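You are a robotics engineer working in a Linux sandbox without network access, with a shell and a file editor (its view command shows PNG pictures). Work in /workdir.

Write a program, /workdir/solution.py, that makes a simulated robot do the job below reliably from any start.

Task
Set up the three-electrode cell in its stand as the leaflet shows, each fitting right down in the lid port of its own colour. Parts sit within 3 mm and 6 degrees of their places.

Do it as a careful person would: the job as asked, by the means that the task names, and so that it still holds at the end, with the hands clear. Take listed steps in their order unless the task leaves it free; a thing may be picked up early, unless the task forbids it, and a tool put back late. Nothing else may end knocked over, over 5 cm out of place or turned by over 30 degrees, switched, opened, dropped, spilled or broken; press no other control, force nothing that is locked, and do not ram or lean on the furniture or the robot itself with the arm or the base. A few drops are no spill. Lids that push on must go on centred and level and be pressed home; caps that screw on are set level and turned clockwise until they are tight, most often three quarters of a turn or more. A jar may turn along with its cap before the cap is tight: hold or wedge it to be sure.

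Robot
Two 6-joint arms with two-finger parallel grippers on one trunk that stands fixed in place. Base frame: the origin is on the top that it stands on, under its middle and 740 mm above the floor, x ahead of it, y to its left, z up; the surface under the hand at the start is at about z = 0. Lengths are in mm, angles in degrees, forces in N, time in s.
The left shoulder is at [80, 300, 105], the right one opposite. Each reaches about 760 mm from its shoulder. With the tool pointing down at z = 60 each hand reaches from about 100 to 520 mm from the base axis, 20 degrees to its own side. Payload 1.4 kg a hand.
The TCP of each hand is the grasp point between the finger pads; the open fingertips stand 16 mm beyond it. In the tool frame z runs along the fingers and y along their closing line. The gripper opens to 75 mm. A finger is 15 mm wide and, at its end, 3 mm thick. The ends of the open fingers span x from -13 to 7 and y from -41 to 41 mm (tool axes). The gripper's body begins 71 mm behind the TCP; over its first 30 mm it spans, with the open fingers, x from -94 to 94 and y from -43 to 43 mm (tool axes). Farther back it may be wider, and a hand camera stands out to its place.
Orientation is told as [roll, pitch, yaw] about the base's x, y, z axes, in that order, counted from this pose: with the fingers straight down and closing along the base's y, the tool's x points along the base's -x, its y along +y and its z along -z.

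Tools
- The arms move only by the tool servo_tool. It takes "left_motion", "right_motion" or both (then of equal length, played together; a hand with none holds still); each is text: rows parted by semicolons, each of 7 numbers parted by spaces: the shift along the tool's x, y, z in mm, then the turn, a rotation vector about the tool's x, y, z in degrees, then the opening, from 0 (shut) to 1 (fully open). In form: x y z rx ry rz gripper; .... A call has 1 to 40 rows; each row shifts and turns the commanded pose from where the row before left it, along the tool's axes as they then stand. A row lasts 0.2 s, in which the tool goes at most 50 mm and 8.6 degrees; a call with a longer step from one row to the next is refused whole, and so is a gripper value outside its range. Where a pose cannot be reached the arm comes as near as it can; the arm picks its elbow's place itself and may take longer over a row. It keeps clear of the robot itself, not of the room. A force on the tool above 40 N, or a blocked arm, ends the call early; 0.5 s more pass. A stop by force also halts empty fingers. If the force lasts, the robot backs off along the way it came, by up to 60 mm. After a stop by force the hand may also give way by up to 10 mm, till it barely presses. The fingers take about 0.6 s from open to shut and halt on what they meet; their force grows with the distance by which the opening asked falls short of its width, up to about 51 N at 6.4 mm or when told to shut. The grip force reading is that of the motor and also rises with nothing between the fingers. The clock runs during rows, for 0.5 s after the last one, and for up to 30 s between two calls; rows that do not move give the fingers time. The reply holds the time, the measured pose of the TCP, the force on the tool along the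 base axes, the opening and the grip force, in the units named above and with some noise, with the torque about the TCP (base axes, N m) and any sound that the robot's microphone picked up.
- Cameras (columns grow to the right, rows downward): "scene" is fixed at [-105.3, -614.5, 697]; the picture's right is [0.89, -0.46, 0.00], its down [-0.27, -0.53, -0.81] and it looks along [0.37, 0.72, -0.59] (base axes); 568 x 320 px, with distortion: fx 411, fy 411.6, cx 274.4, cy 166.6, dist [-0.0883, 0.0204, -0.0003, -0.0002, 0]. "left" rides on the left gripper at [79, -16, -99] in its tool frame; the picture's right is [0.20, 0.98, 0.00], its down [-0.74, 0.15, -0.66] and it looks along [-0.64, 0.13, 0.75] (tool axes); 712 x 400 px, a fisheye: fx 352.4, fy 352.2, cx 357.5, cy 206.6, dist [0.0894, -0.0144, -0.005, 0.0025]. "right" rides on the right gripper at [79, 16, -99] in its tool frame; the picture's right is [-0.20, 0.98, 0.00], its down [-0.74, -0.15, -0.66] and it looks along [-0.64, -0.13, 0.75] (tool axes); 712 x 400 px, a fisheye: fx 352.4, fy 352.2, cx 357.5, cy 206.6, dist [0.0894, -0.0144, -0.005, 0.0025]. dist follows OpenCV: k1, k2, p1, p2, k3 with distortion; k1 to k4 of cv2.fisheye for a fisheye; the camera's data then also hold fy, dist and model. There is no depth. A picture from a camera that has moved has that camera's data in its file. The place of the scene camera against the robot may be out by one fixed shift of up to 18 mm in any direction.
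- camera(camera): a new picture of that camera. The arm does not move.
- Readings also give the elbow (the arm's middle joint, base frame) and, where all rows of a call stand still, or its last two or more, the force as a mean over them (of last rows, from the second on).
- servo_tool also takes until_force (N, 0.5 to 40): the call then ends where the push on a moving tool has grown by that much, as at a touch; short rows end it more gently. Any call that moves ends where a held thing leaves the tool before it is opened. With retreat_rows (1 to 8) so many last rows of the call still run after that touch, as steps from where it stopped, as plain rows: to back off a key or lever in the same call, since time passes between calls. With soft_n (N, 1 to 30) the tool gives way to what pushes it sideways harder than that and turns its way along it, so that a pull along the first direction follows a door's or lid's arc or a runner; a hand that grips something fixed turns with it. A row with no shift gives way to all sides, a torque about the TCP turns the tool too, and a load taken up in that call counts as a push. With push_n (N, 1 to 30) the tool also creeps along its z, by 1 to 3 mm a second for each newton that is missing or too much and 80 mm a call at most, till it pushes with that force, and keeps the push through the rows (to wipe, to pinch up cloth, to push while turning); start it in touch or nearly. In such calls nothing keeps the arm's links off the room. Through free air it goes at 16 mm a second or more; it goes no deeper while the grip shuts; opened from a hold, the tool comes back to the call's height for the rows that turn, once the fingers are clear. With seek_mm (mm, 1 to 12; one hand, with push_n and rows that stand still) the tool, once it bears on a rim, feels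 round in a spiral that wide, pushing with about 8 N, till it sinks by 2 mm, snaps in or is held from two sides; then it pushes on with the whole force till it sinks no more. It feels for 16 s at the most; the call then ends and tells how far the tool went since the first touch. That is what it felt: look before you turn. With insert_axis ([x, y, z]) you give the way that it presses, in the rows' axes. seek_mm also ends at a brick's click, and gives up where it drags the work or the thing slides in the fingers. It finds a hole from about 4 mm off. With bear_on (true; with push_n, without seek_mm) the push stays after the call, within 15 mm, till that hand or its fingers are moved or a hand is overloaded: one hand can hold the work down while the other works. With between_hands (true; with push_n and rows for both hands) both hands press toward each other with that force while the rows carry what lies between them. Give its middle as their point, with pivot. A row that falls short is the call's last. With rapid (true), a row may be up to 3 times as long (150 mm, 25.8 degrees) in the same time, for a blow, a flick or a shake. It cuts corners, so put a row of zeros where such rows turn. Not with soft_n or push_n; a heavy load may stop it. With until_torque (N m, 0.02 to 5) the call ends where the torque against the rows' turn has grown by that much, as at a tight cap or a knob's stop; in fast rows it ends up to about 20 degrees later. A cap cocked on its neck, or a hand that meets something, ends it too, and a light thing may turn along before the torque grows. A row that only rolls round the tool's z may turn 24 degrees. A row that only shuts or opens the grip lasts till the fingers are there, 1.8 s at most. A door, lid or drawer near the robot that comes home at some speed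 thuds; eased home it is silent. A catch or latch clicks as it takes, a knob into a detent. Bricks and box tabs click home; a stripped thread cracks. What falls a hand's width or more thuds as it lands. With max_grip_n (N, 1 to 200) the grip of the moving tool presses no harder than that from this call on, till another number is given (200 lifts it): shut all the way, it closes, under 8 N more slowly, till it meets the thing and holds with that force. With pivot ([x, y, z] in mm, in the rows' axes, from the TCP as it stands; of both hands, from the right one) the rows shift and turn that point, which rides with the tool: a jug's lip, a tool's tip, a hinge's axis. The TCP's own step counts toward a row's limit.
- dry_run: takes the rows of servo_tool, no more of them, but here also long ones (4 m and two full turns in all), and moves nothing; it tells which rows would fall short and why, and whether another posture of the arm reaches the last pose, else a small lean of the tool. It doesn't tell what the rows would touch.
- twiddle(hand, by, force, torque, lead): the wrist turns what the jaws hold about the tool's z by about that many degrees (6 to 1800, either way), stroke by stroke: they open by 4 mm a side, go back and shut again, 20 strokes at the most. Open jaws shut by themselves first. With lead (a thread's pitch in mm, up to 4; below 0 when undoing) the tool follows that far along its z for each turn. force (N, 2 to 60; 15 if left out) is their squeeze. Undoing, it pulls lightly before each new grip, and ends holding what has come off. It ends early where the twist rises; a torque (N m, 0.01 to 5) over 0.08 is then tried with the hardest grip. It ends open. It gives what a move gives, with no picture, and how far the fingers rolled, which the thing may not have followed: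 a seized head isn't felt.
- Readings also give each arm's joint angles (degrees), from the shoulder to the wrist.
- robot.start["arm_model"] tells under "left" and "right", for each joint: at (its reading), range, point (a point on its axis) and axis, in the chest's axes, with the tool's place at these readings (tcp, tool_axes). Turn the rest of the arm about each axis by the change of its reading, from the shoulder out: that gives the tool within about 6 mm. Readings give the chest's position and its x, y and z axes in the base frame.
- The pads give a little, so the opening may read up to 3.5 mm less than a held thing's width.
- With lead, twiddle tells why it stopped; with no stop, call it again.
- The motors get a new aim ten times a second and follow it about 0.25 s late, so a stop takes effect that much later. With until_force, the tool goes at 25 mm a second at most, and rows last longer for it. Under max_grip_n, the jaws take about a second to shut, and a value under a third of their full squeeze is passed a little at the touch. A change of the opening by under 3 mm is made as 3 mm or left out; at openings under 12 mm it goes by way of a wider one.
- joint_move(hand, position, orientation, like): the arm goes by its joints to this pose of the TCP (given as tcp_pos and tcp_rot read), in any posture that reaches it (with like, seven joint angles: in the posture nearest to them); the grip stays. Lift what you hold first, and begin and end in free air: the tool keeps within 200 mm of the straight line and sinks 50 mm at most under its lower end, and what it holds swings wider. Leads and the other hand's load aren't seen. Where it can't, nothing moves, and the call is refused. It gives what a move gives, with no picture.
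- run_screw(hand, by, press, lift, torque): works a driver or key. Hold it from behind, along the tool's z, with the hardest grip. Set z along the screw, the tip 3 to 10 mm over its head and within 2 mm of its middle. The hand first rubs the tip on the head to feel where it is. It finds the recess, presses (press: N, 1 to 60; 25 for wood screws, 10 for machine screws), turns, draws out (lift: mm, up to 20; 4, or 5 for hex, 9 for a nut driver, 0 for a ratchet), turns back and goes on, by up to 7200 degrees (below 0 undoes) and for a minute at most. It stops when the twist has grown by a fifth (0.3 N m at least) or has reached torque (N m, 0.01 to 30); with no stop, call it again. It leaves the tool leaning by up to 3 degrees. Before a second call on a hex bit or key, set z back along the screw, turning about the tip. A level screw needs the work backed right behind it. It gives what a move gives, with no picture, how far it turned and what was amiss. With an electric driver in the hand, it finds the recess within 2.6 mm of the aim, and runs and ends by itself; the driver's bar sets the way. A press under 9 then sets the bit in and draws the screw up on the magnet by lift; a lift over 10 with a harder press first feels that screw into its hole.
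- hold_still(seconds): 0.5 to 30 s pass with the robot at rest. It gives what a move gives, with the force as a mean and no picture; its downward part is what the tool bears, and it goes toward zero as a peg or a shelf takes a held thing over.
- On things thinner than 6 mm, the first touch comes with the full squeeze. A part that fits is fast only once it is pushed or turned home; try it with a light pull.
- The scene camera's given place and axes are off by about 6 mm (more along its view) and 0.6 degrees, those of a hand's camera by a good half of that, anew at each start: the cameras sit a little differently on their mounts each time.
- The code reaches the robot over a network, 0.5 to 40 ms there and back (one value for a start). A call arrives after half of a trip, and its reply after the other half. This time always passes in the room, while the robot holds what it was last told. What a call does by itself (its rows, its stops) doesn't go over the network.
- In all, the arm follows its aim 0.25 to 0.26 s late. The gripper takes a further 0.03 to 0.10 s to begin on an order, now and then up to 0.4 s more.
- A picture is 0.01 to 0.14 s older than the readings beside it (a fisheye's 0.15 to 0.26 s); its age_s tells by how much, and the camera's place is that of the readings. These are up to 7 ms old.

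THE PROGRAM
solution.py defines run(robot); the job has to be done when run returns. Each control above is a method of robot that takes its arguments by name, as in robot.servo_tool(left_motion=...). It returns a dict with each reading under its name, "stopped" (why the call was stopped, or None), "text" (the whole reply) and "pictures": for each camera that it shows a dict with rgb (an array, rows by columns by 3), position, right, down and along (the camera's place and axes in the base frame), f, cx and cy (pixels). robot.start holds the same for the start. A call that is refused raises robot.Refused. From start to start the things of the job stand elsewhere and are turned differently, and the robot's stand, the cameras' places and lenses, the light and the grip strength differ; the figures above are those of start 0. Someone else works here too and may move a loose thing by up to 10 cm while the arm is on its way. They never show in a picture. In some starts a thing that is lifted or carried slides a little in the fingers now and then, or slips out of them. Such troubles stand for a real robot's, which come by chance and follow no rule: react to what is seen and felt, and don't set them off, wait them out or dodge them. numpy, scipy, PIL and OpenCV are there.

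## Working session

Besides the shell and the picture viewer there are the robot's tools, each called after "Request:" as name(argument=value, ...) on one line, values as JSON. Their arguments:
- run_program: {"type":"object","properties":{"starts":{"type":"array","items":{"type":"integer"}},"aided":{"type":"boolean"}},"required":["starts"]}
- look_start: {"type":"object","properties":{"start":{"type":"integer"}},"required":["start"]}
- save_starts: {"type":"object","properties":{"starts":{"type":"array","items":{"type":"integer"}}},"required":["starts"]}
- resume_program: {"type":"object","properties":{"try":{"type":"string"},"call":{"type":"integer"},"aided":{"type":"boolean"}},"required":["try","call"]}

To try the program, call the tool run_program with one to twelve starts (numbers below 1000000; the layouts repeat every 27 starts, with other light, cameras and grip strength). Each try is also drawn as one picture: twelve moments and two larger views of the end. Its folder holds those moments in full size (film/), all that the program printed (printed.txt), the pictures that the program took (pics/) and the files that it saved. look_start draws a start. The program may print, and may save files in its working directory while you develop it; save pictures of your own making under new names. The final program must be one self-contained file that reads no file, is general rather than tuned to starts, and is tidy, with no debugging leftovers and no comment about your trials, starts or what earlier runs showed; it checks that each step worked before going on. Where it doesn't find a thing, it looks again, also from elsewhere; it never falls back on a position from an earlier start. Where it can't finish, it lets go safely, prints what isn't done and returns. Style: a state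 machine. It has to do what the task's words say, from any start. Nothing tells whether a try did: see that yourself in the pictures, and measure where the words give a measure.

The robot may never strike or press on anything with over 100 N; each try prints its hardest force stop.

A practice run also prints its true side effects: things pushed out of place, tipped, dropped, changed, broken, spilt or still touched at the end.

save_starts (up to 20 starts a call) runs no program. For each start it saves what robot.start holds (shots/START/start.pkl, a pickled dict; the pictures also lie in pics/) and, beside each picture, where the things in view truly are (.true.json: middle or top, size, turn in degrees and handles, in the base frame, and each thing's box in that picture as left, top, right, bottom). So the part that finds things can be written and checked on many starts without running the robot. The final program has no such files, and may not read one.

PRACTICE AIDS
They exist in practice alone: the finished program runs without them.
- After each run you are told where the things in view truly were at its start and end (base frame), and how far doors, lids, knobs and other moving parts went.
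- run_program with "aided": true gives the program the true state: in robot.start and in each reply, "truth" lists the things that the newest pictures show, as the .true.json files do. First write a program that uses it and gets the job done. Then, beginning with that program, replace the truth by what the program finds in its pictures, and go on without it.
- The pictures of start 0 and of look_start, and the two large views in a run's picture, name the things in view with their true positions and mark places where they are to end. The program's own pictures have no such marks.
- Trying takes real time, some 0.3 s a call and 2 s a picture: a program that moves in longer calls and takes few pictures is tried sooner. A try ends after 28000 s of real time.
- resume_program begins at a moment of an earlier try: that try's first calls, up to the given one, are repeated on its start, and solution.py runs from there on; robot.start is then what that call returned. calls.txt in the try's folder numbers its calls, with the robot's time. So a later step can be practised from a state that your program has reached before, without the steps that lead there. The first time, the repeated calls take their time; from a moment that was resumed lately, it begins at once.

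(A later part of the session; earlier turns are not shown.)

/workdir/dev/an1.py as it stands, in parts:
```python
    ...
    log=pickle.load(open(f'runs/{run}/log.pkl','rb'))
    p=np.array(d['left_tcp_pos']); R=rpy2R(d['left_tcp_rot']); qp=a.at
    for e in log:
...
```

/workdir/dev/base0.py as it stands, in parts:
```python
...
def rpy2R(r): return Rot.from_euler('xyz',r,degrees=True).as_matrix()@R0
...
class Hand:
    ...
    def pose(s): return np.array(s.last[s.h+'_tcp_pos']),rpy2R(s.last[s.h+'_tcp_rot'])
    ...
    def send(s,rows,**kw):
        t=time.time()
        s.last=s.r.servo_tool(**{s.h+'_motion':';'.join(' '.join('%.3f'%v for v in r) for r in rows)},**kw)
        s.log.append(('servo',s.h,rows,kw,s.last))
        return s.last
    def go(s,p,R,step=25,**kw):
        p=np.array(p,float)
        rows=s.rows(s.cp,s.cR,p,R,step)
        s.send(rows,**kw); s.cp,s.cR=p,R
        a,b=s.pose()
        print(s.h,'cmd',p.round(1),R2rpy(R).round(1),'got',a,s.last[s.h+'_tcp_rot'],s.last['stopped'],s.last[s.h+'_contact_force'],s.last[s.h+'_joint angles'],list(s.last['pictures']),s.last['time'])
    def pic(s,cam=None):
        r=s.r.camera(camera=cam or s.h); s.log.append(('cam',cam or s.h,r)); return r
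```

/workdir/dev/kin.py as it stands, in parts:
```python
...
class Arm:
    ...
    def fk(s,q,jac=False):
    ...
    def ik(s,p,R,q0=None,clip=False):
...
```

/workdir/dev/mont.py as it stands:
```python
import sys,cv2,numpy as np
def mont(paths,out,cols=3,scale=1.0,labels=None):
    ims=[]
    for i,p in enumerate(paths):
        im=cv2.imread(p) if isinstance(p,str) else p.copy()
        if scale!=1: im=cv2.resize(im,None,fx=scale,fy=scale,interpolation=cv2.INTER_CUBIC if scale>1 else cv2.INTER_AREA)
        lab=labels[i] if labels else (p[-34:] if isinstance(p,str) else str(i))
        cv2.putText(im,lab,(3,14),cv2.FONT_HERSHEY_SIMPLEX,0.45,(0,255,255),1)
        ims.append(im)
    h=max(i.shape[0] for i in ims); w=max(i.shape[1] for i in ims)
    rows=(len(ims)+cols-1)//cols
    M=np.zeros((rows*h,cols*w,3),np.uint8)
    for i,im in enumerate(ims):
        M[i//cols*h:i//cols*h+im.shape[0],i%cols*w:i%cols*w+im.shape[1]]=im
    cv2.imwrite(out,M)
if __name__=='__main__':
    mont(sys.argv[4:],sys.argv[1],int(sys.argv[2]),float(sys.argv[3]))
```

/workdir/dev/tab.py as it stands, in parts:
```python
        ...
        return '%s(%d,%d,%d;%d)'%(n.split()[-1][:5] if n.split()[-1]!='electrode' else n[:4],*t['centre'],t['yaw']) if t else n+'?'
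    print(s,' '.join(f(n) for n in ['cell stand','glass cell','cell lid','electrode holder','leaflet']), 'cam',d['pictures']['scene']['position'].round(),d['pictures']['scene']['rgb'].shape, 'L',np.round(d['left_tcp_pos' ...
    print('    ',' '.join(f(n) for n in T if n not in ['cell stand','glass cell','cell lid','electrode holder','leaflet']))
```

```bash
cd /workdir; cut -c1-170 runs/006_start0/printed.txt | head -32;  python3 -c "
import sys,glob; sys.path.insert(0,'dev')
from mont import *
fs=sorted(glob.glob('runs/006_start0/pics/*t.png'))[2:]
ims=[cv2.imread(f)[::-1,::-1] for f in fs]; lb=[f[-13:] for f in fs]
mont(ims[:12],'/tmp/m1.png',3,0.9,lb[:12])
"
```

```text
right cmd [ 380. -200.  120.] [0. 0. 0.] got [ 378.6 -200.7  115.3] [0.1, 1.6, 1.4] None [4.3, 1.4, 1.1] [15.3, 24.8, 0.0, 76.7, 80.0, 89.5, 13.8] [] 1.4
left cmd [330. 250. 200.] [  0. -30.   0.] got [326.7 250.7 202. ] [-0.5, -29.2, -0.8] None [1.9, 0.3, 4.5] [11.9, -15.0, 0.0, 101.8, 64.3, 95.0, 9.8] [] 2.9
left cmd [305.7  25.5 211.9] [  0.  -56.8 -85.6] got [303.3  33.3 205.6] [-2.5, -55.1, -81.2] None [-3.7, 2.2, -4.1] [33.7, -8.8, 0.0, 106.7, 39.7, 50.7, -33.0] [] 6.0
left cmd [332.6 -53.7 192.2] [  0.  -61.5 -87. ] got [327.2 -46.  184.9] [-1.6, -60.2, -85.9] None [-4.3, 4.5, -3.7] [40.3, 3.7, 0.0, 103.5, 23.1, 50.2, -27.5] [] 7.4
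right cmd [ 380. -200.  120.] [ 0.  0. 45.] got [ 380.2 -200.1  115.7] [0.7, 1.0, 42.7] None [8.1, 2.3, 2.4] [20.1, 24.3, 0.0, 77.4, 79.6, 89.7, -22.7] [] 9.3
right cmd [ 380. -200.  120.] [  0.   0. 105.] got [ 378.7 -200.9  116.4] [1.1, -0.1, 102.8] None [6.4, 3.2, 1.8] [24.5, 15.9, 0.0, 88.4, 76.8, 89.7, -78.2] [] 11.7
right cmd [ 380. -200.  120.] [  0.   0. 105.] got [ 380.4 -200.3  115.9] [0.9, -0.1, 104.0] None [6.5, 1.8, 3.2] [24.6, 15.8, 0.0, 88.5, 76.5, 89.7, -79.5] [] 12.9
right cmd [ 380. -200.  120.] [ 0.  0. 15.] got [ 377.8 -199.8  122.4] [0.3, -0.6, 17.5] None [-8.1, -2.1, -3.1] [17.4, 22.9, 0.0, 77.5, 79.0, 89.7, -0.1] [] 16.1
right cmd [ 380. -200.  120.] [  0. -40.  15.] got [ 377.  -201.6  117.6] [0.1, -38.3, 15.4] None [4.4, 0.7, 1.9] [17.6, -11.5, 0.0, 122.1, 31.1, 91.2, 1.7] [] 17.9
right cmd [ 380. -200.  120.] [  0. -40.  15.] got [ 380.3 -201.6  119.2] [-0.4, -39.2, 15.6] None [4.1, 0.4, 1.7] [17.8, -11.6, 0.0, 122.2, 30.1, 91.8, 1.7] [] 18.9
left cmd [330. 250. 200.] [  0. -30.   0.] got [330.4 245.2 198.7] [-0.4, -30.7, -1.5] None [-3.8, -0.4, -4.6] [13.1, -15.5, 0.0, 103.4, 61.8, 95.5, 10.0] [] 22.3
right cmd [ 330. -300.  180.] [  0. -35.   0.] got [ 334.3 -299.8  173.6] [-0.1, -35.2, -0.6] None [-1.4, 1.5, -4.3] [0.3, -21.4, 0.0, 115.0, 51.3, 90.6, 0.7] [] 24.1
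q [0. 0. 0. 0. 0. 0.] [ 0.21  0.51  1.19 -1.    0.39  0.42] [0.2, 1.4, -3.9] 24.8
q [0. 0. 0. 0. 0. 0.] [ 0.18  0.52  1.16 -0.98  0.37  0.4 ] [-0.5, 1.3, -4.1] 25.5
q [0. 0. 0. 0. 0. 0.] [ 0.18  0.54  1.12 -0.96  0.37  0.4 ] [-0.3, -0.2, -4.2] 26.3
q [0. 0. 0. 0. 0. 0.] [ 0.18  0.55  1.1  -0.94  0.37  0.4 ] [-1.1, 1.0, -4.0] 27.0
q [0.25 0.25 0.25 0.25 0.25 0.25] [ 0.32  0.43  1.19 -0.61  0.39  0.43] [-1.4, 0.1, -2.7] 27.7
q [0.5 0.5 0.5 0.5 0.5 0.5] [ 0.4   0.49  1.15 -0.34  0.48  0.41] [-2.0, -0.5, -3.2] 28.5
q [0.75 0.75 0.75 0.75 0.75 0.75] [ 0.5   0.53  1.1  -0.03  0.58  0.42] [-2.9, -1.5, -2.3] 29.2
q [1. 1. 1. 1. 1. 1.] [ 0.53  0.46  1.19 -0.05  0.59  0.44] [-0.3, -0.8, 0.9] 29.9
q [1.25 1.25 1.25 1.25 1.25 1.25] [0.67 0.51 1.22 0.07 0.56 0.39] [-0.1, -1.2, 0.7] 30.7
q [1.5 1.5 1.5 1.5 1.5 1.5] [1.2  0.82 1.15 0.44 1.03 0.68] [0.7, -1.6, 2.5] 31.4
q [1.75 1.75 1.75 1.75 1.75 1.75] [1.25 1.44 1.21 0.97 1.09 0.81] [0.1, -2.5, 1.5] 32.1
q [2. 2. 2. 2. 2. 2.] [1.51 1.54 1.69 1.1  1.32 1.05] [0.6, -2.0, 2.7] 32.9
q [2.25 2.25 2.25 2.25 2.25 2.25] [1.83 1.81 1.67 1.55 1.61 1.24] [0.0, -2.0, 0.9] 33.6
q [2.5 2.5 2.5 2.5 2.5 2.5] [1.85 1.85 1.88 1.71 1.71 1.44] [0.1, -1.6, 0.9] 34.4
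q [2.5 2.5 2.5 2.5 2.5 2.5] [1.85 1.82 1.92 1.69 1.71 1.44] [-0.1, -1.4, 2.5] 35.1
q [2.25 2.25 2.25 2.25 2.25 2.25] [2.22 1.86 1.87 1.71 2.05 1.68] [0.0, -0.5, 1.5] 35.8
q [2. 2. 2. 2. 2. 2.] [1.89 1.85 1.85 1.73 1.88 1.56] [0.2, 1.4, 1.3] 36.5
q [1.75 1.75 1.75 1.75 1.75 1.75] [1.92 1.76 1.92 1.66 1.9  1.59] [-0.5, -0.5, -0.9] 37.3
q [1.5 1.5 1.5 1.5 1.5 1.5] [1.89 1.77 1.89 1.68 1.93 1.65] [-0.8, 1.7, -2.7] 38.0
q [1.25 1.25 1.25 1.25 1.25 1.25] [1.56 1.8  1.87 1.66 1.72 1.62] [-0.3, 2.1, -1.4] 38.8
```

View /tmp/m1.png

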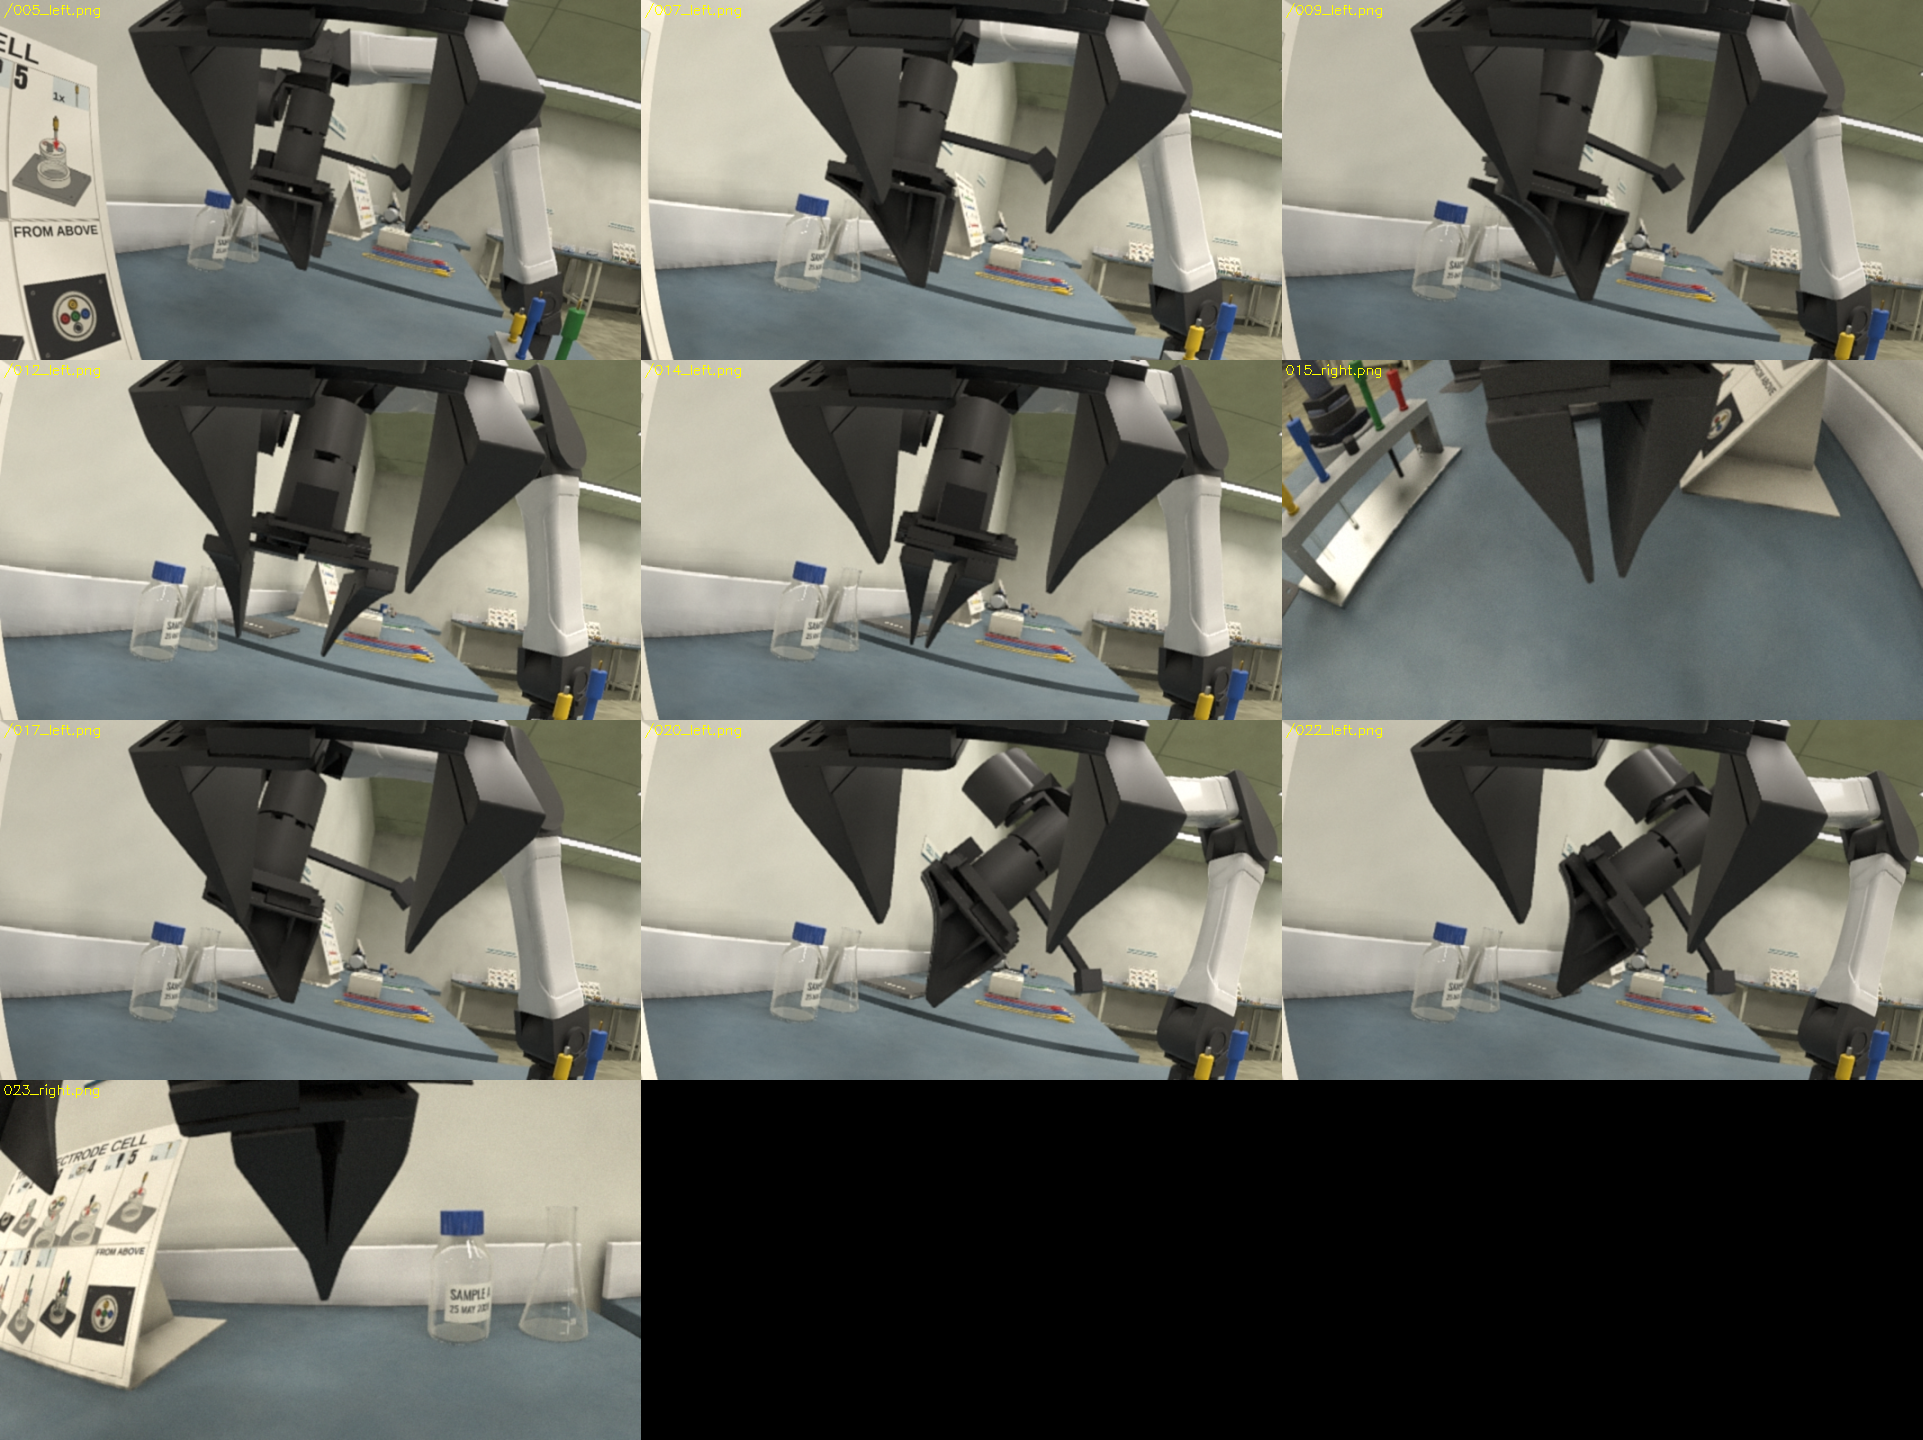

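```bash
cd /workdir; (cat dev/base0.py; sed -n '/^IDX/,/^if __name__/p' dev/kin.py | head -n -1; cat) > solution.py <<'E'
def run(robot):
    log=[]
    R=Hand(robot,'right',log)
    A=Arm(robot.start,'right')
    np.set_printoptions(suppress=True,linewidth=200)
    R.go([330,-300,180],rpy2R([0,-35,0]))
    P0=R.cp.copy(); Rr=R.cR.copy()
    q0=A.ik(R.cp,R.cR)
    def rep(tag):
        qq=A.ik(*R.pose(),q0)
        print(tag,(R.cp-P0).round(2),(R.pose()[0]-P0).round(1),(qq-q0).round(2),R.last['time'])
    def path(ps,tag,hold=2):
        rows=[]
        for p,Rm in ps:
            rows+=R.rows(R.cp,R.cR,p,Rm,45); R.cp,R.cR=p,Rm
        R.send(rows+[[0,0,0,0,0,0,1]]*hold); rep(tag)
    for k in range(6):
        path([(P0+[0,-10,0],Rr)],'a'); path([(P0,Rr)],'b')
    for k in range(8):
        path([(P0+[0,0.01*(k+1),0],Rr)],'tiny')
    for k in range(24):
        path([(P0+[0,0.3*(k+1),0],Rr)],'ramp',0)
    d=np.array([0.3,0.8,0.9,0.8,0.5,0.7])
    for k in range(6):
        path([A.fk(q0+d*a) for a in (3,-2.5,2.1,-1.8,1.6,-1.4,1.25,-1.1,1,0)],'dither')
    for k in range(6):
        path([A.fk(q0+d*a) for a in (3,3,-2.3,-2.3,1.8,1.8,-1.4,-1.4,1.15,1.15,-1,-1,0)],'dither2')
    for k in range(6):
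        path([A.fk(q0+d*a) for a in (-3,-3,-2,-1,0,0.5,1)],'oneway')
    pickle.dump(log,open('log.pkl','wb'))
E
```

```text
(no output)
```

Request:
run_program(starts=[0])

```text
start 0: the program ran to its end; ended at 109 s after 63 calls; force stops 0; side effects: none; picture: runs/007_start0/film.png
truly, at the start (base frame, mm): cell stand middle [293.0, 167.0, 18.0], turned -149.0 degrees; glass cell middle [370.0, 338.0, 35.0], turned 109.0 degrees; cell lid middle [352.0, 427.0, 10.0], turned 163.0 degrees; port stopper middle [137.0, -91.0, 77.0], turned -93.0 degrees; gas tube middle [134.0, -171.0, 66.0], turned -93.0 degrees; counter electrode middle [141.0, -11.0, 73.0], turned -93.0 degrees; reference electrode middle [136.0, -131.0, 80.0], turned -93.0 degrees; working electrode middle [139.0, -51.0, 87.0], turned -93.0 degrees; leaflet middle [536.0, 200.0, 133.0], turned -90.0 degrees; cap middle [610.0, -310.0, 129.0], turned -80.0 degrees; lab bottle middle [610.0, -310.0, 68.0], turned -80.0 degrees; conical flask middle [610.0, -430.0, 73.0], turned -90.0 degrees; electrode holder middle [137.0, -91.0, 39.0], turned -93.0 degrees; box of nitrile gloves middle [610.0, 650.0, 33.0], turned -86.0 degrees
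truly, at the end (base frame, mm): cell stand middle [293.0, 167.0, 18.0], turned -149.0 degrees; glass cell middle [370.0, 338.0, 35.0], turned 109.0 degrees; cell lid middle [352.0, 427.0, 10.0], turned 163.0 degrees; port stopper middle [137.0, -91.0, 77.0], turned -93.0 degrees; gas tube middle [134.0, -171.0, 66.0], turned -93.0 degrees; reference electrode middle [136.0, -131.0, 80.0], turned -93.0 degrees; leaflet middle [536.0, 200.0, 133.0], turned -90.0 degrees; cap middle [610.0, -310.0, 129.0], turned -80.0 degrees; lab bottle middle [610.0, -310.0, 68.0], turned -80.0 degrees; electrode holder middle [137.0, -91.0, 39.0], turned -93.0 degrees; conical flask middle [610.0, -430.0, 73.0], turned -90.0 degrees; box of nitrile gloves middle [610.0, 650.0, 33.0], turned -86.0 degrees
51  0.07 -0.32  0.65  0.05 -0.07] 33.3
ramp [0.  3.9 0. ] [-1.5  2.7  0.4] [ 0.65  0.07 -0.3   0.63  0.13  0.04] 34.0
ramp [0.  4.2 0. ] [-1.8  3.   0.4] [ 0.73  0.   -0.26  0.66  0.17  0.11] 34.8
ramp [0.  4.5 0. ] [-1.8  3.   0.4] [ 0.73  0.   -0.26  0.66  0.17  0.11] 35.5
ramp [0.  4.8 0. ] [-1.9  3.5  0.3] [ 0.79 -0.02 -0.22  0.64  0.11  0.16] 36.2
ramp [0.  5.1 0. ] [-1.7  4.2  0.5] [ 0.98  0.03 -0.3   0.67  0.22  0.31] 37.0
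ramp [0.  5.4 0. ] [-1.7  4.2  0.5] [ 0.98  0.03 -0.3   0.67  0.22  0.31] 37.7
ramp [0.  5.7 0. ] [-1.7  4.7  0.5] [ 1.12  0.03 -0.3   0.67  0.29  0.42] 38.5
ramp [0. 6. 0.] [-1.7  4.7  0.5] [ 1.12  0.03 -0.3   0.67  0.29  0.42] 39.2
ramp [0.  6.3 0. ] [-1.7  5.2  0.5] [ 1.25  0.04 -0.3   0.67  0.37  0.54] 39.9
ramp [0.  6.6 0. ] [-1.8  5.2  0.5] [ 1.25  0.01 -0.29  0.68  0.37  0.54] 40.7
ramp [0.  6.9 0. ] [-1.8  5.2  0.4] [ 1.25  0.01 -0.26  0.65  0.37  0.54] 41.4
ramp [0.  7.2 0. ] [-1.8  5.7  0.4] [ 1.39  0.01 -0.26  0.65  0.45  0.65] 42.1
dither [-0. -0. -0.] [-1.7  0.3 -2.7] [ 0.08  0.06  0.34  0.19 -0.03 -0.18] 46.5
dither [-0. -0. -0.] [-1.4 -0.8 -0.4] [-0.14 -0.14  0.09  0.24 -0.05 -0.36] 50.8
dither [-0. -0. -0.] [-1.6 -0.4 -1. ] [-0.   -0.12  0.18  0.24  0.16  0.08] 55.1
dither [-0. -0. -0.] [-1.2 -0.3 -1.5] [-0.06 -0.05  0.26  0.1  -0.05 -0.21] 59.5
dither [-0. -0. -0.] [-1.5 -0.1 -0.7] [ 0.1  -0.26  0.28  0.08  0.2   0.  ] 63.8
dither [-0. -0. -0.] [-1.9  0.4 -0.9] [ 0.08 -0.36  0.38  0.08 -0.01 -0.02] 68.2
dither2 [-0. -0. -0.] [-0.6 -0.1  0.1] [-0.   -0.22  0.15 -0.03 -0.02 -0.17] 72.5
dither2 [-0. -0. -0.] [-2.2  0.2 -0.4] [ 0.16 -0.58  0.48  0.    0.18 -0.03] 76.8
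dither2 [-0. -0. -0.] [-2.1 -0.4 -1.5] [ 0.02 -0.43  0.56 -0.04  0.15 -0.06] 81.2
dither2 [-0. -0. -0.] [-1.2 -0.3 -1.3] [ 0.02 -0.13  0.3   0.03  0.1  -0.15] 85.5
dither2 [-0. -0. -0.] [-1.  -1.  -0.6] [-0.14 -0.33  0.38 -0.15  0.06 -0.2 ] 89.8
dither2 [-0. -0. -0.] [-0.8 -1.6  0.7] [-0.28 -0.14 -0.08  0.22  0.04 -0.23] 94.2
oneway [ -4.92   0.47 -10.21] [-0.5 -1.2 -2.8] [-0.19  0.13  0.4  -0.14  0.1   0.01] 96.7
oneway [ -4.92   0.47 -10.21] [ 0.  -0.5 -1.7] [ 0.13  0.2   0.15 -0.05  0.43  0.19] 99.2
oneway [ -4.92   0.47 -10.21] [-0.4 -0.5 -1.8] [-0.16  0.2   0.13  0.07 -0.15 -0.22] 101.8
oneway [ -4.92   0.47 -10.21] [ 0.4 -0.4 -1.6] [-0.    0.29  0.07 -0.06  0.16  0.08] 104.3
oneway [ -4.92   0.47 -10.21] [ 0.  -0.6 -1.9] [-0.03  0.01  0.4  -0.3   0.12 -0.11] 106.9
oneway [ -4.92   0.47 -10.21] [ 0.1 -0.2 -1.8] [0.08 0.31 0.07 0.02 0.26 0.23] 109.4
```

```bash
cd /workdir; cat $(ls -d runs/* | tail -1)/printed.txt
```

```text
right cmd [ 330. -300.  180.] [  0. -35.   0.] got [ 326.1 -298.5  181.5] [0.9, -34.1, -0.7] None [1.4, 0.4, 3.9] [-0.1, -21.9, 0.0, 113.0, 54.8, 89.4, 0.5] [] 1.8
a [  0. -10.   0.] [-1.1 -9.9  2.2] [-2.51  0.1  -0.65  0.77 -1.1  -1.73] 2.9
b [0. 0. 0.] [-1.1 -0.5  2.1] [-0.33  0.04 -0.59  0.75 -0.59 -0.85] 4.0
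a [  0. -10.   0.] [-1.  -9.2  2.1] [-2.34  0.11 -0.64  0.74 -1.07 -1.68] 5.2
b [0. 0. 0.] [-1.1 -0.9  2.1] [-0.41  0.04 -0.59  0.75 -0.58 -0.83] 6.3
a [  0. -10.   0.] [-1.  -9.9  1.5] [-2.53  0.09 -0.48  0.62 -1.18 -1.84] 7.5
b [0. 0. 0.] [-1.2 -0.8  1.9] [-0.39  0.01 -0.53  0.72 -0.56 -0.81] 8.6
a [  0. -10.   0.] [-1.1 -9.2  2.1] [-2.34  0.18 -0.72  0.86 -1.06 -1.68] 9.7
b [0. 0. 0.] [-1.1 -1.4  1.6] [-0.55  0.12 -0.57  0.75 -0.65 -0.94] 10.9
a [  0. -10.   0.] [-1.2 -9.9  1.8] [-2.53  0.15 -0.63  0.8  -1.17 -1.84] 12.0
b [0. 0. 0.] [-1.2 -1.2  1.3] [-0.49  0.08 -0.47  0.7  -0.62 -0.9 ] 13.1
a [  0. -10.   0.] [-1.2 -9.3  1.2] [-2.37  0.11 -0.47  0.67 -1.08 -1.7 ] 14.3
b [0. 0. 0.] [-1.6 -0.4  1.2] [-0.28 -0.02 -0.39  0.71 -0.5  -0.72] 15.4
tiny [0.   0.01 0.  ] [-1.6 -0.4  1.1] [-0.28 -0.02 -0.37  0.69 -0.5  -0.72] 16.6
tiny [0.   0.02 0.  ] [-1.6 -0.4  1.1] [-0.28 -0.02 -0.37  0.69 -0.5  -0.72] 17.7
tiny [0.   0.03 0.  ] [-1.7 -0.3  1. ] [-0.25 -0.05 -0.33  0.67 -0.49 -0.7 ] 18.8
tiny [0.   0.04 0.  ] [-1.7 -0.3  1. ] [-0.28 -0.05 -0.33  0.67 -0.56 -0.8 ] 19.9
tiny [0.   0.05 0.  ] [-1.7 -0.3  0.9] [-0.28 -0.05 -0.3   0.65 -0.56 -0.8 ] 21.1
tiny [0.   0.06 0.  ] [-1.7 -0.2  0.9] [-0.25 -0.05 -0.3   0.65 -0.54 -0.78] 22.2
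tiny [0.   0.07 0.  ] [-1.7 -0.2  0.8] [-0.25 -0.06 -0.28  0.63 -0.54 -0.78] 23.4
tiny [0.   0.08 0.  ] [-1.7 -0.2  0.8] [-0.25 -0.06 -0.28  0.63 -0.54 -0.78] 24.5
ramp [0.  0.3 0. ] [-1.7 -0.1  0.8] [-0.22 -0.06 -0.28  0.63 -0.53 -0.76] 25.2
ramp [0.  0.6 0. ] [-1.8 -0.2  0.7] [-0.22 -0.08 -0.24  0.62 -0.47 -0.67] 26.0
ramp [0.  0.9 0. ] [-1.8 -0.1  0.7] [-0.19 -0.08 -0.24  0.62 -0.45 -0.65] 26.7
ramp [0.  1.2 0. ] [-1.4 -0.1  0.6] [-0.19 -0.   -0.26  0.56 -0.45 -0.65] 27.4
ramp [0.  1.5 0. ] [-1.4  0.4  0.6] [-0.06 -0.   -0.26  0.56 -0.38 -0.54] 28.1
ramp [0.  1.8 0. ] [-1.4  0.4  0.6] [-0.06  0.09 -0.36  0.67 -0.38 -0.54] 28.9
ramp [0.  2.1 0. ] [-1.7  1.4  0.7] [ 0.21 -0.06 -0.25  0.61 -0.22 -0.32] 29.6
ramp [0.  2.4 0. ] [-1.7  1.3  0.7] [ 0.27  0.03 -0.35  0.71 -0.09 -0.28] 30.4
ramp [0.  2.7 0. ] [-1.7  1.8  0.7] [ 0.4   0.03 -0.35  0.71 -0.01 -0.16] 31.1
ramp [0. 3. 0.] [-1.7  1.7  0.7] [ 0.38  0.03 -0.35  0.71 -0.03 -0.18] 31.8
ramp [0.  3.3 0. ] [-1.5  2.2  0.5] [ 0.51  0.07 -0.32  0.65  0.05 -0.07] 32.6
ramp [0.  3.6 0. ] [-1.5  2.2  0.5] [ 0.51  0.07 -0.32  0.65  0.05 -0.07] 33.3
ramp [0.  3.9 0. ] [-1.5  2.7  0.4] [ 0.65  0.07 -0.3   0.63  0.13  0.04] 34.0
ramp [0.  4.2 0. ] [-1.8  3.   0.4] [ 0.73  0.   -0.26  0.66  0.17  0.11] 34.8
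ramp [0.  4.5 0. ] [-1.8  3.   0.4] [ 0.73  0.   -0.26  0.66  0.17  0.11] 35.5
ramp [0.  4.8 0. ] [-1.9  3.5  0.3] [ 0.79 -0.02 -0.22  0.64  0.11  0.16] 36.2
ramp [0.  5.1 0. ] [-1.7  4.2  0.5] [ 0.98  0.03 -0.3   0.67  0.22  0.31] 37.0
ramp [0.  5.4 0. ] [-1.7  4.2  0.5] [ 0.98  0.03 -0.3   0.67  0.22  0.31] 37.7
ramp [0.  5.7 0. ] [-1.7  4.7  0.5] [ 1.12  0.03 -0.3   0.67  0.29  0.42] 38.5
ramp [0. 6. 0.] [-1.7  4.7  0.5] [ 1.12  0.03 -0.3   0.67  0.29  0.42] 39.2
ramp [0.  6.3 0. ] [-1.7  5.2  0.5] [ 1.25  0.04 -0.3   0.67  0.37  0.54] 39.9
ramp [0.  6.6 0. ] [-1.8  5.2  0.5] [ 1.25  0.01 -0.29  0.68  0.37  0.54] 40.7
ramp [0.  6.9 0. ] [-1.8  5.2  0.4] [ 1.25  0.01 -0.26  0.65  0.37  0.54] 41.4
ramp [0.  7.2 0. ] [-1.8  5.7  0.4] [ 1.39  0.01 -0.26  0.65  0.45  0.65] 42.1
dither [-0. -0. -0.] [-1.7  0.3 -2.7] [ 0.08  0.06  0.34  0.19 -0.03 -0.18] 46.5
dither [-0. -0. -0.] [-1.4 -0.8 -0.4] [-0.14 -0.14  0.09  0.24 -0.05 -0.36] 50.8
dither [-0. -0. -0.] [-1.6 -0.4 -1. ] [-0.   -0.12  0.18  0.24  0.16  0.08] 55.1
dither [-0. -0. -0.] [-1.2 -0.3 -1.5] [-0.06 -0.05  0.26  0.1  -0.05 -0.21] 59.5
dither [-0. -0. -0.] [-1.5 -0.1 -0.7] [ 0.1  -0.26  0.28  0.08  0.2   0.  ] 63.8
dither [-0. -0. -0.] [-1.9  0.4 -0.9] [ 0.08 -0.36  0.38  0.08 -0.01 -0.02] 68.2
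dither2 [-0. -0. -0.] [-0.6 -0.1  0.1] [-0.   -0.22  0.15 -0.03 -0.02 -0.17] 72.5
dither2 [-0. -0. -0.] [-2.2  0.2 -0.4] [ 0.16 -0.58  0.48  0.    0.18 -0.03] 76.8
dither2 [-0. -0. -0.] [-2.1 -0.4 -1.5] [ 0.02 -0.43  0.56 -0.04  0.15 -0.06] 81.2
dither2 [-0. -0. -0.] [-1.2 -0.3 -1.3] [ 0.02 -0.13  0.3   0.03  0.1  -0.15] 85.5
dither2 [-0. -0. -0.] [-1.  -1.  -0.6] [-0.14 -0.33  0.38 -0.15  0.06 -0.2 ] 89.8
dither2 [-0. -0. -0.] [-0.8 -1.6  0.7] [-0.28 -0.14 -0.08  0.22  0.04 -0.23] 94.2
oneway [ -4.92   0.47 -10.21] [-0.5 -1.2 -2.8] [-0.19  0.13  0.4  -0.14  0.1   0.01] 96.7
oneway [ -4.92   0.47 -10.21] [ 0.  -0.5 -1.7] [ 0.13  0.2   0.15 -0.05  0.43  0.19] 99.2
oneway [ -4.92   0.47 -10.21] [-0.4 -0.5 -1.8] [-0.16  0.2   0.13  0.07 -0.15 -0.22] 101.8
oneway [ -4.92   0.47 -10.21] [ 0.4 -0.4 -1.6] [-0.    0.29  0.07 -0.06  0.16  0.08] 104.3
oneway [ -4.92   0.47 -10.21] [ 0.  -0.6 -1.9] [-0.03  0.01  0.4  -0.3   0.12 -0.11] 106.9
oneway [ -4.92   0.47 -10.21] [ 0.1 -0.2 -1.8] [0.08 0.31 0.07 0.02 0.26 0.23] 109.4
```

```bash
cd /workdir; cat > dev/cam.py <<'E'
import numpy as np, cv2, json
from scipy.spatial.transform import Rotation as Rot
class View:
    def __init__(s,pic):
        s.rgb=np.asarray(pic['rgb']); s.f=np.array([pic['f'],pic.get('fy',pic['f'])]); s.c=np.array([pic['cx'],pic['cy']])
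        s.k=np.array(pic['dist']); s.fish=pic['model']=='fisheye'
        R=np.array([pic['right'],pic['down'],pic['along']]).T
        u,_,vt=np.linalg.svd(R); s.R=u@vt; s.p=np.array(pic['position'],float)
        s.h,s.w=s.rgb.shape[:2]
    def px(s,X):
        x,y,z=X[...,0],X[...,1],X[...,2]; k=s.k
        if s.fish:
            r=np.hypot(x,y)+1e-9; t=np.arctan2(r,z); t2=t*t
            g=t*(1+t2*(k[0]+t2*(k[1]+t2*(k[2]+t2*k[3]))))/r
            return np.stack([x*g,y*g],-1)*s.f+s.c
        z=np.maximum(z,1e-3); a,b=x/z,y/z; r2=np.minimum(a*a+b*b,2.0); g=1+r2*(k[0]+r2*(k[1]+r2*k[4]))
        return np.stack([a*g+2*k[2]*a*b+k[3]*(r2+2*a*a),b*g+k[2]*(r2+2*b*b)+2*k[3]*a*b],-1)*s.f+s.c
    def ray(s,uv):
        m=(np.asarray(uv,float)-s.c)/s.f; d=np.linalg.norm(m,axis=-1,keepdims=True)+1e-12; t=d.copy(); k=s.k
        for _ in range(12):
            t2=t*t
            t=d/(1+t2*(k[0]+t2*(k[1]+t2*(k[2]+t2*k[3])))) if s.fish else d/(1+t2*(k[0]+t2*(k[1]+t2*k[4])))
        if not s.fish: t=np.arctan(t)
        return np.concatenate([m/d*np.sin(t),np.cos(t)],-1)
    def proj(s,X): return s.px((np.asarray(X,float)-s.p)@s.R)
def load(path):
    d=json.load(open(path[:-4]+'.json')); d['rgb']=cv2.imread(path)[:,:,::-1].copy(); return View(d)
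E
cat > dev/fing.py <<'E'
import sys,pickle; sys.path.insert(0,'dev')
from cam import *; from kin import rpy2R; from mont import mont
log=pickle.load(open('runs/006_start0/log.pkl','rb'))
log5=pickle.load(open('runs/005_start0/log.pkl','rb'))
def toolview(log,i,h):
    last=None;n=0
    for e in log:
        if e[0]=='servo': last=e[4]
        elif e[1]==h:
            if n==i:
                v=View(e[2]['pictures'][h]); R=rpy2R(last[h+'_tcp_rot']); p=np.array(last[h+'_tcp_pos'])
                return v,p,R,last
            n+=1
def ortho(v,p,R,f,lab):
    a,b=np.meshgrid(np.arange(-70,70,0.2),np.arange(-100,30,0.2))
    uv=v.proj(f(a,b)@R.T+p).astype(np.float32)
    im=cv2.remap(v.rgb,uv[...,0],uv[...,1],cv2.INTER_CUBIC)[:,:,::-1]
    im=(255*(im/255.)**0.6).astype(np.uint8).copy()
    for x in range(-60,70,10):
        cv2.line(im,((x+70)*5,0),((x+70)*5,650),(0,255,255) if x==0 else (0,130,0),1); cv2.putText(im,str(x),((x+70)*5,645),0,0.35,(0,0,255))
    for z in range(-90,30,10):
        cv2.line(im,(0,(z+100)*5),(700,(z+100)*5),(0,255,255) if z==0 else (0,130,0),1); cv2.putText(im,str(z),(0,(z+100)*5),0,0.35,(0,0,255))
    return im
ims=[]
v,p,R,last=toolview(log5,3,'left'); print(R.T@(v.p-p),R.T@v.R)
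ims.append(ortho(v,p,R,lambda a,b:np.stack([a,0*a+37.5,b],-1),'l+'))
v,p,R,last=toolview(log,0,'right'); print(R.T@(v.p-p),R.T@v.R,last['right_gripper_width'])
ims.append(ortho(v,p,R,lambda a,b:np.stack([0*a+5-b*0.3,a,b],-1),'r'))
v,_,_,last=toolview(log,6,'left'); R=rpy2R(last['right_tcp_rot']); p=np.array(last['right_tcp_pos'])
ims.append(ortho(v,p,R,lambda a,b:np.stack([a,0*a+5,b],-1),'side'))
v,_,_,last=toolview(log,4,'left'); R=rpy2R(last['right_tcp_rot']); p=np.array(last['right_tcp_pos'])
ims.append(ortho(v,p,R,lambda a,b:np.stack([0*a-3,a,b],-1),'front'))
mont(ims,'/tmp/m1.png',2)
E
python3 dev/fing.py
```

```text
[ 78.64079378 -15.03683173 -99.3122311 ] [[ 2.02752661e-01 -7.38385899e-01 -6.43177754e-01]
 [ 9.79229955e-01  1.53040709e-01  1.32993371e-01]
 [ 2.31949496e-04 -6.56783683e-01  7.54079001e-01]]
[ 79.6064621   16.39660271 -98.89374405] [[-0.20175116 -0.73894999 -0.64284476]
 [ 0.97943532 -0.15106773 -0.1337348 ]
 [ 0.00171023 -0.65660601  0.75423181]] 10.9
```

View /tmp/m1.png

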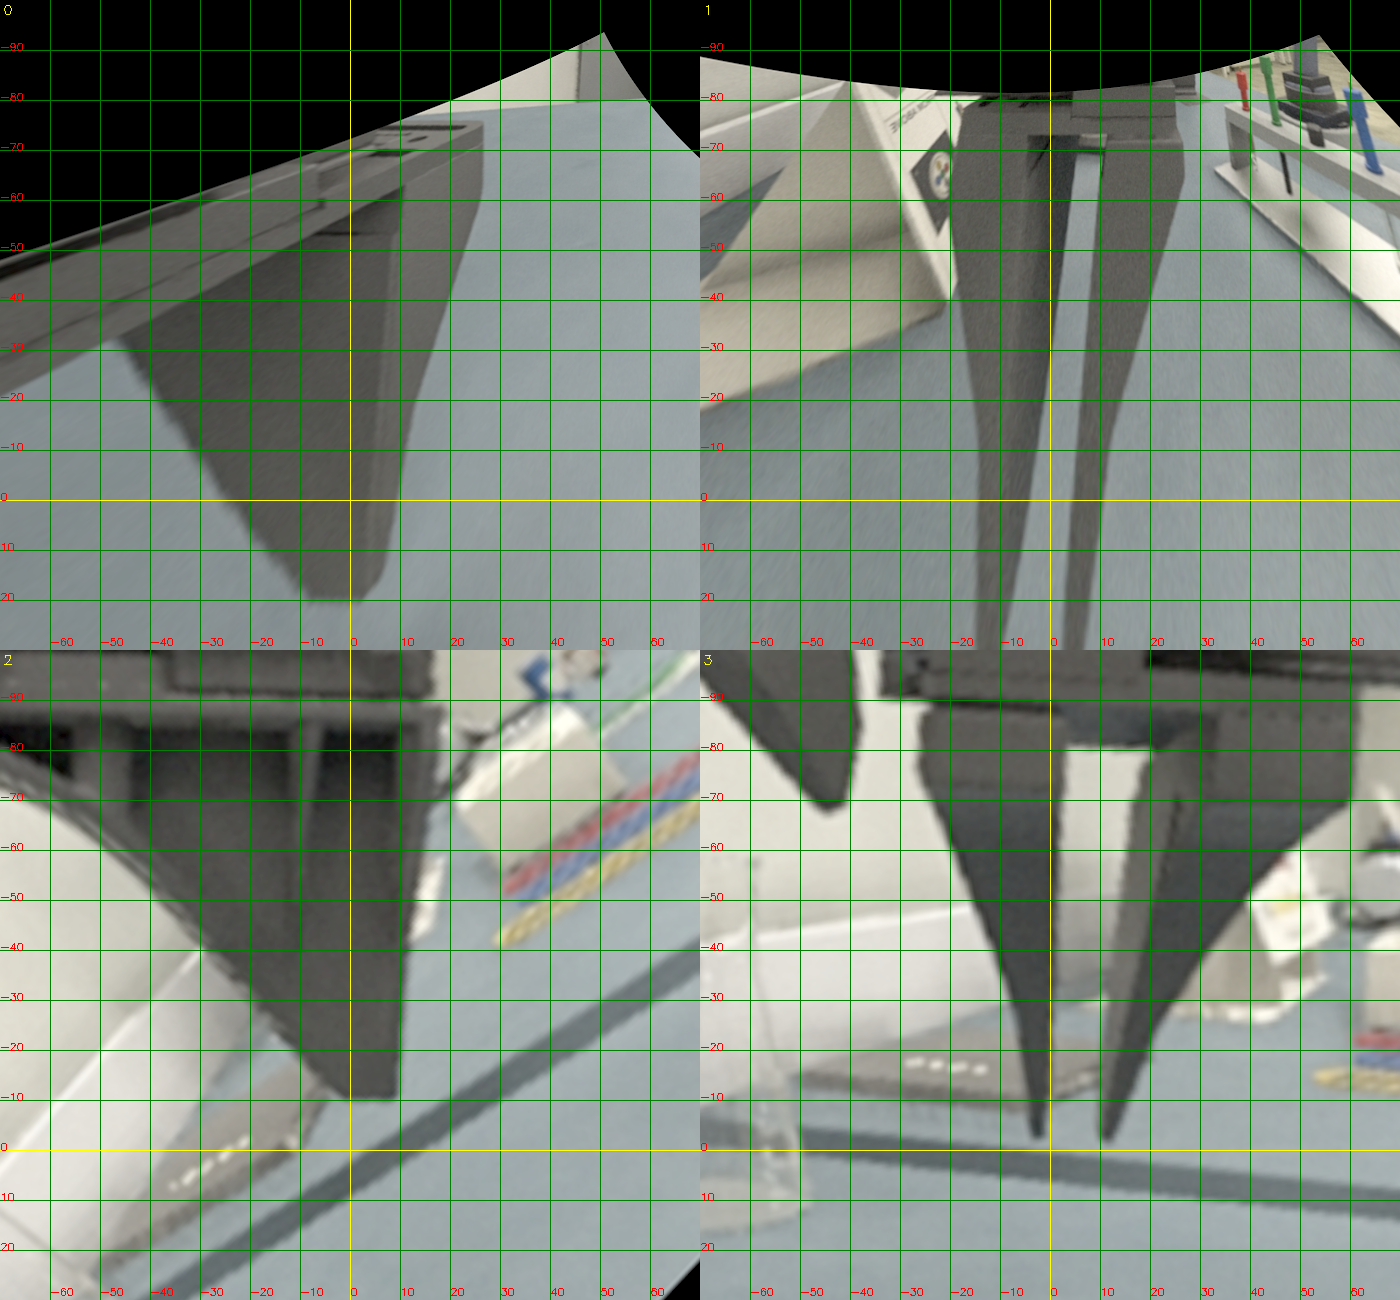

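```bash
cd /workdir; python3 -c "
import sys,glob,json,os; sys.path.insert(0,'dev')
from mont import *
ims=[];lb=[]
for s in sorted(int(s) for s in os.listdir('shots')):
    if not os.path.exists(f'shots/{s}/start.pkl'): continue
    T={t['name']:t for c in ('scene','left','right') for t in json.load(open(f'shots/{s}/pics/000_{c}.true.json'))['things']}
    h='left' if T['cell stand']['centre'][1]>0 else 'right'
    ims.append(cv2.imread(f'shots/{s}/pics/000_{h}.png')[::-1,::-1]); lb.append(f'{s} {h}')
    j=json.load(open(f'shots/{s}/pics/000_{h}.json')); print(s,j['f'],j['cx'],j['cy'],j['dist'],j['age_s'],ims[-1].shape)
mont(ims[:30],'/tmp/m1.png',5,0.55,lb)
"
```

```text
0 352.4 357.5 206.6 [0.0894, -0.0144, -0.005, 0.0025] 0.188 (400, 712, 3)
1 352.4 357.5 206.6 [0.0894, -0.0144, -0.005, 0.0025] 0.249 (400, 712, 3)
2 352.4 357.5 206.6 [0.0894, -0.0144, -0.005, 0.0025] 0.213 (400, 712, 3)
3 352.4 357.5 206.6 [0.0894, -0.0144, -0.005, 0.0025] 0.181 (400, 712, 3)
4 352.4 357.5 206.6 [0.0894, -0.0144, -0.005, 0.0025] 0.219 (400, 712, 3)
5 352.4 357.5 206.6 [0.0894, -0.0144, -0.005, 0.0025] 0.238 (400, 712, 3)
6 352.4 357.5 206.6 [0.0894, -0.0144, -0.005, 0.0025] 0.198 (400, 712, 3)
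7 352.4 357.5 206.6 [0.0894, -0.0144, -0.005, 0.0025] 0.226 (400, 712, 3)
8 352.4 357.5 206.6 [0.0894, -0.0144, -0.005, 0.0025] 0.212 (400, 712, 3)
9 352.4 357.5 206.6 [0.0894, -0.0144, -0.005, 0.0025] 0.245 (400, 712, 3)
10 352.4 357.5 206.6 [0.0894, -0.0144, -0.005, 0.0025] 0.251 (400, 712, 3)
11 352.4 357.5 206.6 [0.0894, -0.0144, -0.005, 0.0025] 0.234 (400, 712, 3)
12 352.4 357.5 206.6 [0.0894, -0.0144, -0.005, 0.0025] 0.166 (400, 712, 3)
13 352.4 357.5 206.6 [0.0894, -0.0144, -0.005, 0.0025] 0.211 (400, 712, 3)
15 352.4 357.5 206.6 [0.0894, -0.0144, -0.005, 0.0025] 0.229 (400, 712, 3)
16 352.4 357.5 206.6 [0.0894, -0.0144, -0.005, 0.0025] 0.176 (400, 712, 3)
17 352.4 357.5 206.6 [0.0894, -0.0144, -0.005, 0.0025] 0.218 (400, 712, 3)
18 352.4 357.5 206.6 [0.0894, -0.0144, -0.005, 0.0025] 0.24 (400, 712, 3)
19 352.4 357.5 206.6 [0.0894, -0.0144, -0.005, 0.0025] 0.229 (400, 712, 3)
20 352.4 357.5 206.6 [0.0894, -0.0144, -0.005, 0.0025] 0.182 (400, 712, 3)
21 352.4 357.5 206.6 [0.0894, -0.0144, -0.005, 0.0025] 0.184 (400, 712, 3)
22 352.4 357.5 206.6 [0.0894, -0.0144, -0.005, 0.0025] 0.215 (400, 712, 3)
23 352.4 357.5 206.6 [0.0894, -0.0144, -0.005, 0.0025] 0.249 (400, 712, 3)
24 352.4 357.5 206.6 [0.0894, -0.0144, -0.005, 0.0025] 0.206 (400, 712, 3)
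25 352.4 357.5 206.6 [0.0894, -0.0144, -0.005, 0.0025] 0.247 (400, 712, 3)
26 352.4 357.5 206.6 [0.0894, -0.0144, -0.005, 0.0025] 0.226 (400, 712, 3)
27 352.4 357.5 206.6 [0.0894, -0.0144, -0.005, 0.0025] 0.233 (400, 712, 3)
28 352.4 357.5 206.6 [0.0894, -0.0144, -0.005, 0.0025] 0.22 (400, 712, 3)
29 352.4 357.5 206.6 [0.0894, -0.0144, -0.005, 0.0025] 0.225 (400, 712, 3)
30 352.4 357.5 206.6 [0.0894, -0.0144, -0.005, 0.0025] 0.207 (400, 712, 3)
31 352.4 357.5 206.6 [0.0894, -0.0144, -0.005, 0.0025] 0.196 (400, 712, 3)
32 352.4 357.5 206.6 [0.0894, -0.0144, -0.005, 0.0025] 0.174 (400, 712, 3)
33 352.4 357.5 206.6 [0.0894, -0.0144, -0.005, 0.0025] 0.193 (400, 712, 3)
34 352.4 357.5 206.6 [0.0894, -0.0144, -0.005, 0.0025] 0.215 (400, 712, 3)
35 352.4 357.5 206.6 [0.0894, -0.0144, -0.005, 0.0025] 0.21 (400, 712, 3)
36 352.4 357.5 206.6 [0.0894, -0.0144, -0.005, 0.0025] 0.211 (400, 712, 3)
37 352.4 357.5 206.6 [0.0894, -0.0144, -0.005, 0.0025] 0.2 (400, 712, 3)
38 352.4 357.5 206.6 [0.0894, -0.0144, -0.005, 0.0025] 0.183 (400, 712, 3)
41 352.4 357.5 206.6 [0.0894, -0.0144, -0.005, 0.0025] 0.19 (400, 712, 3)
```

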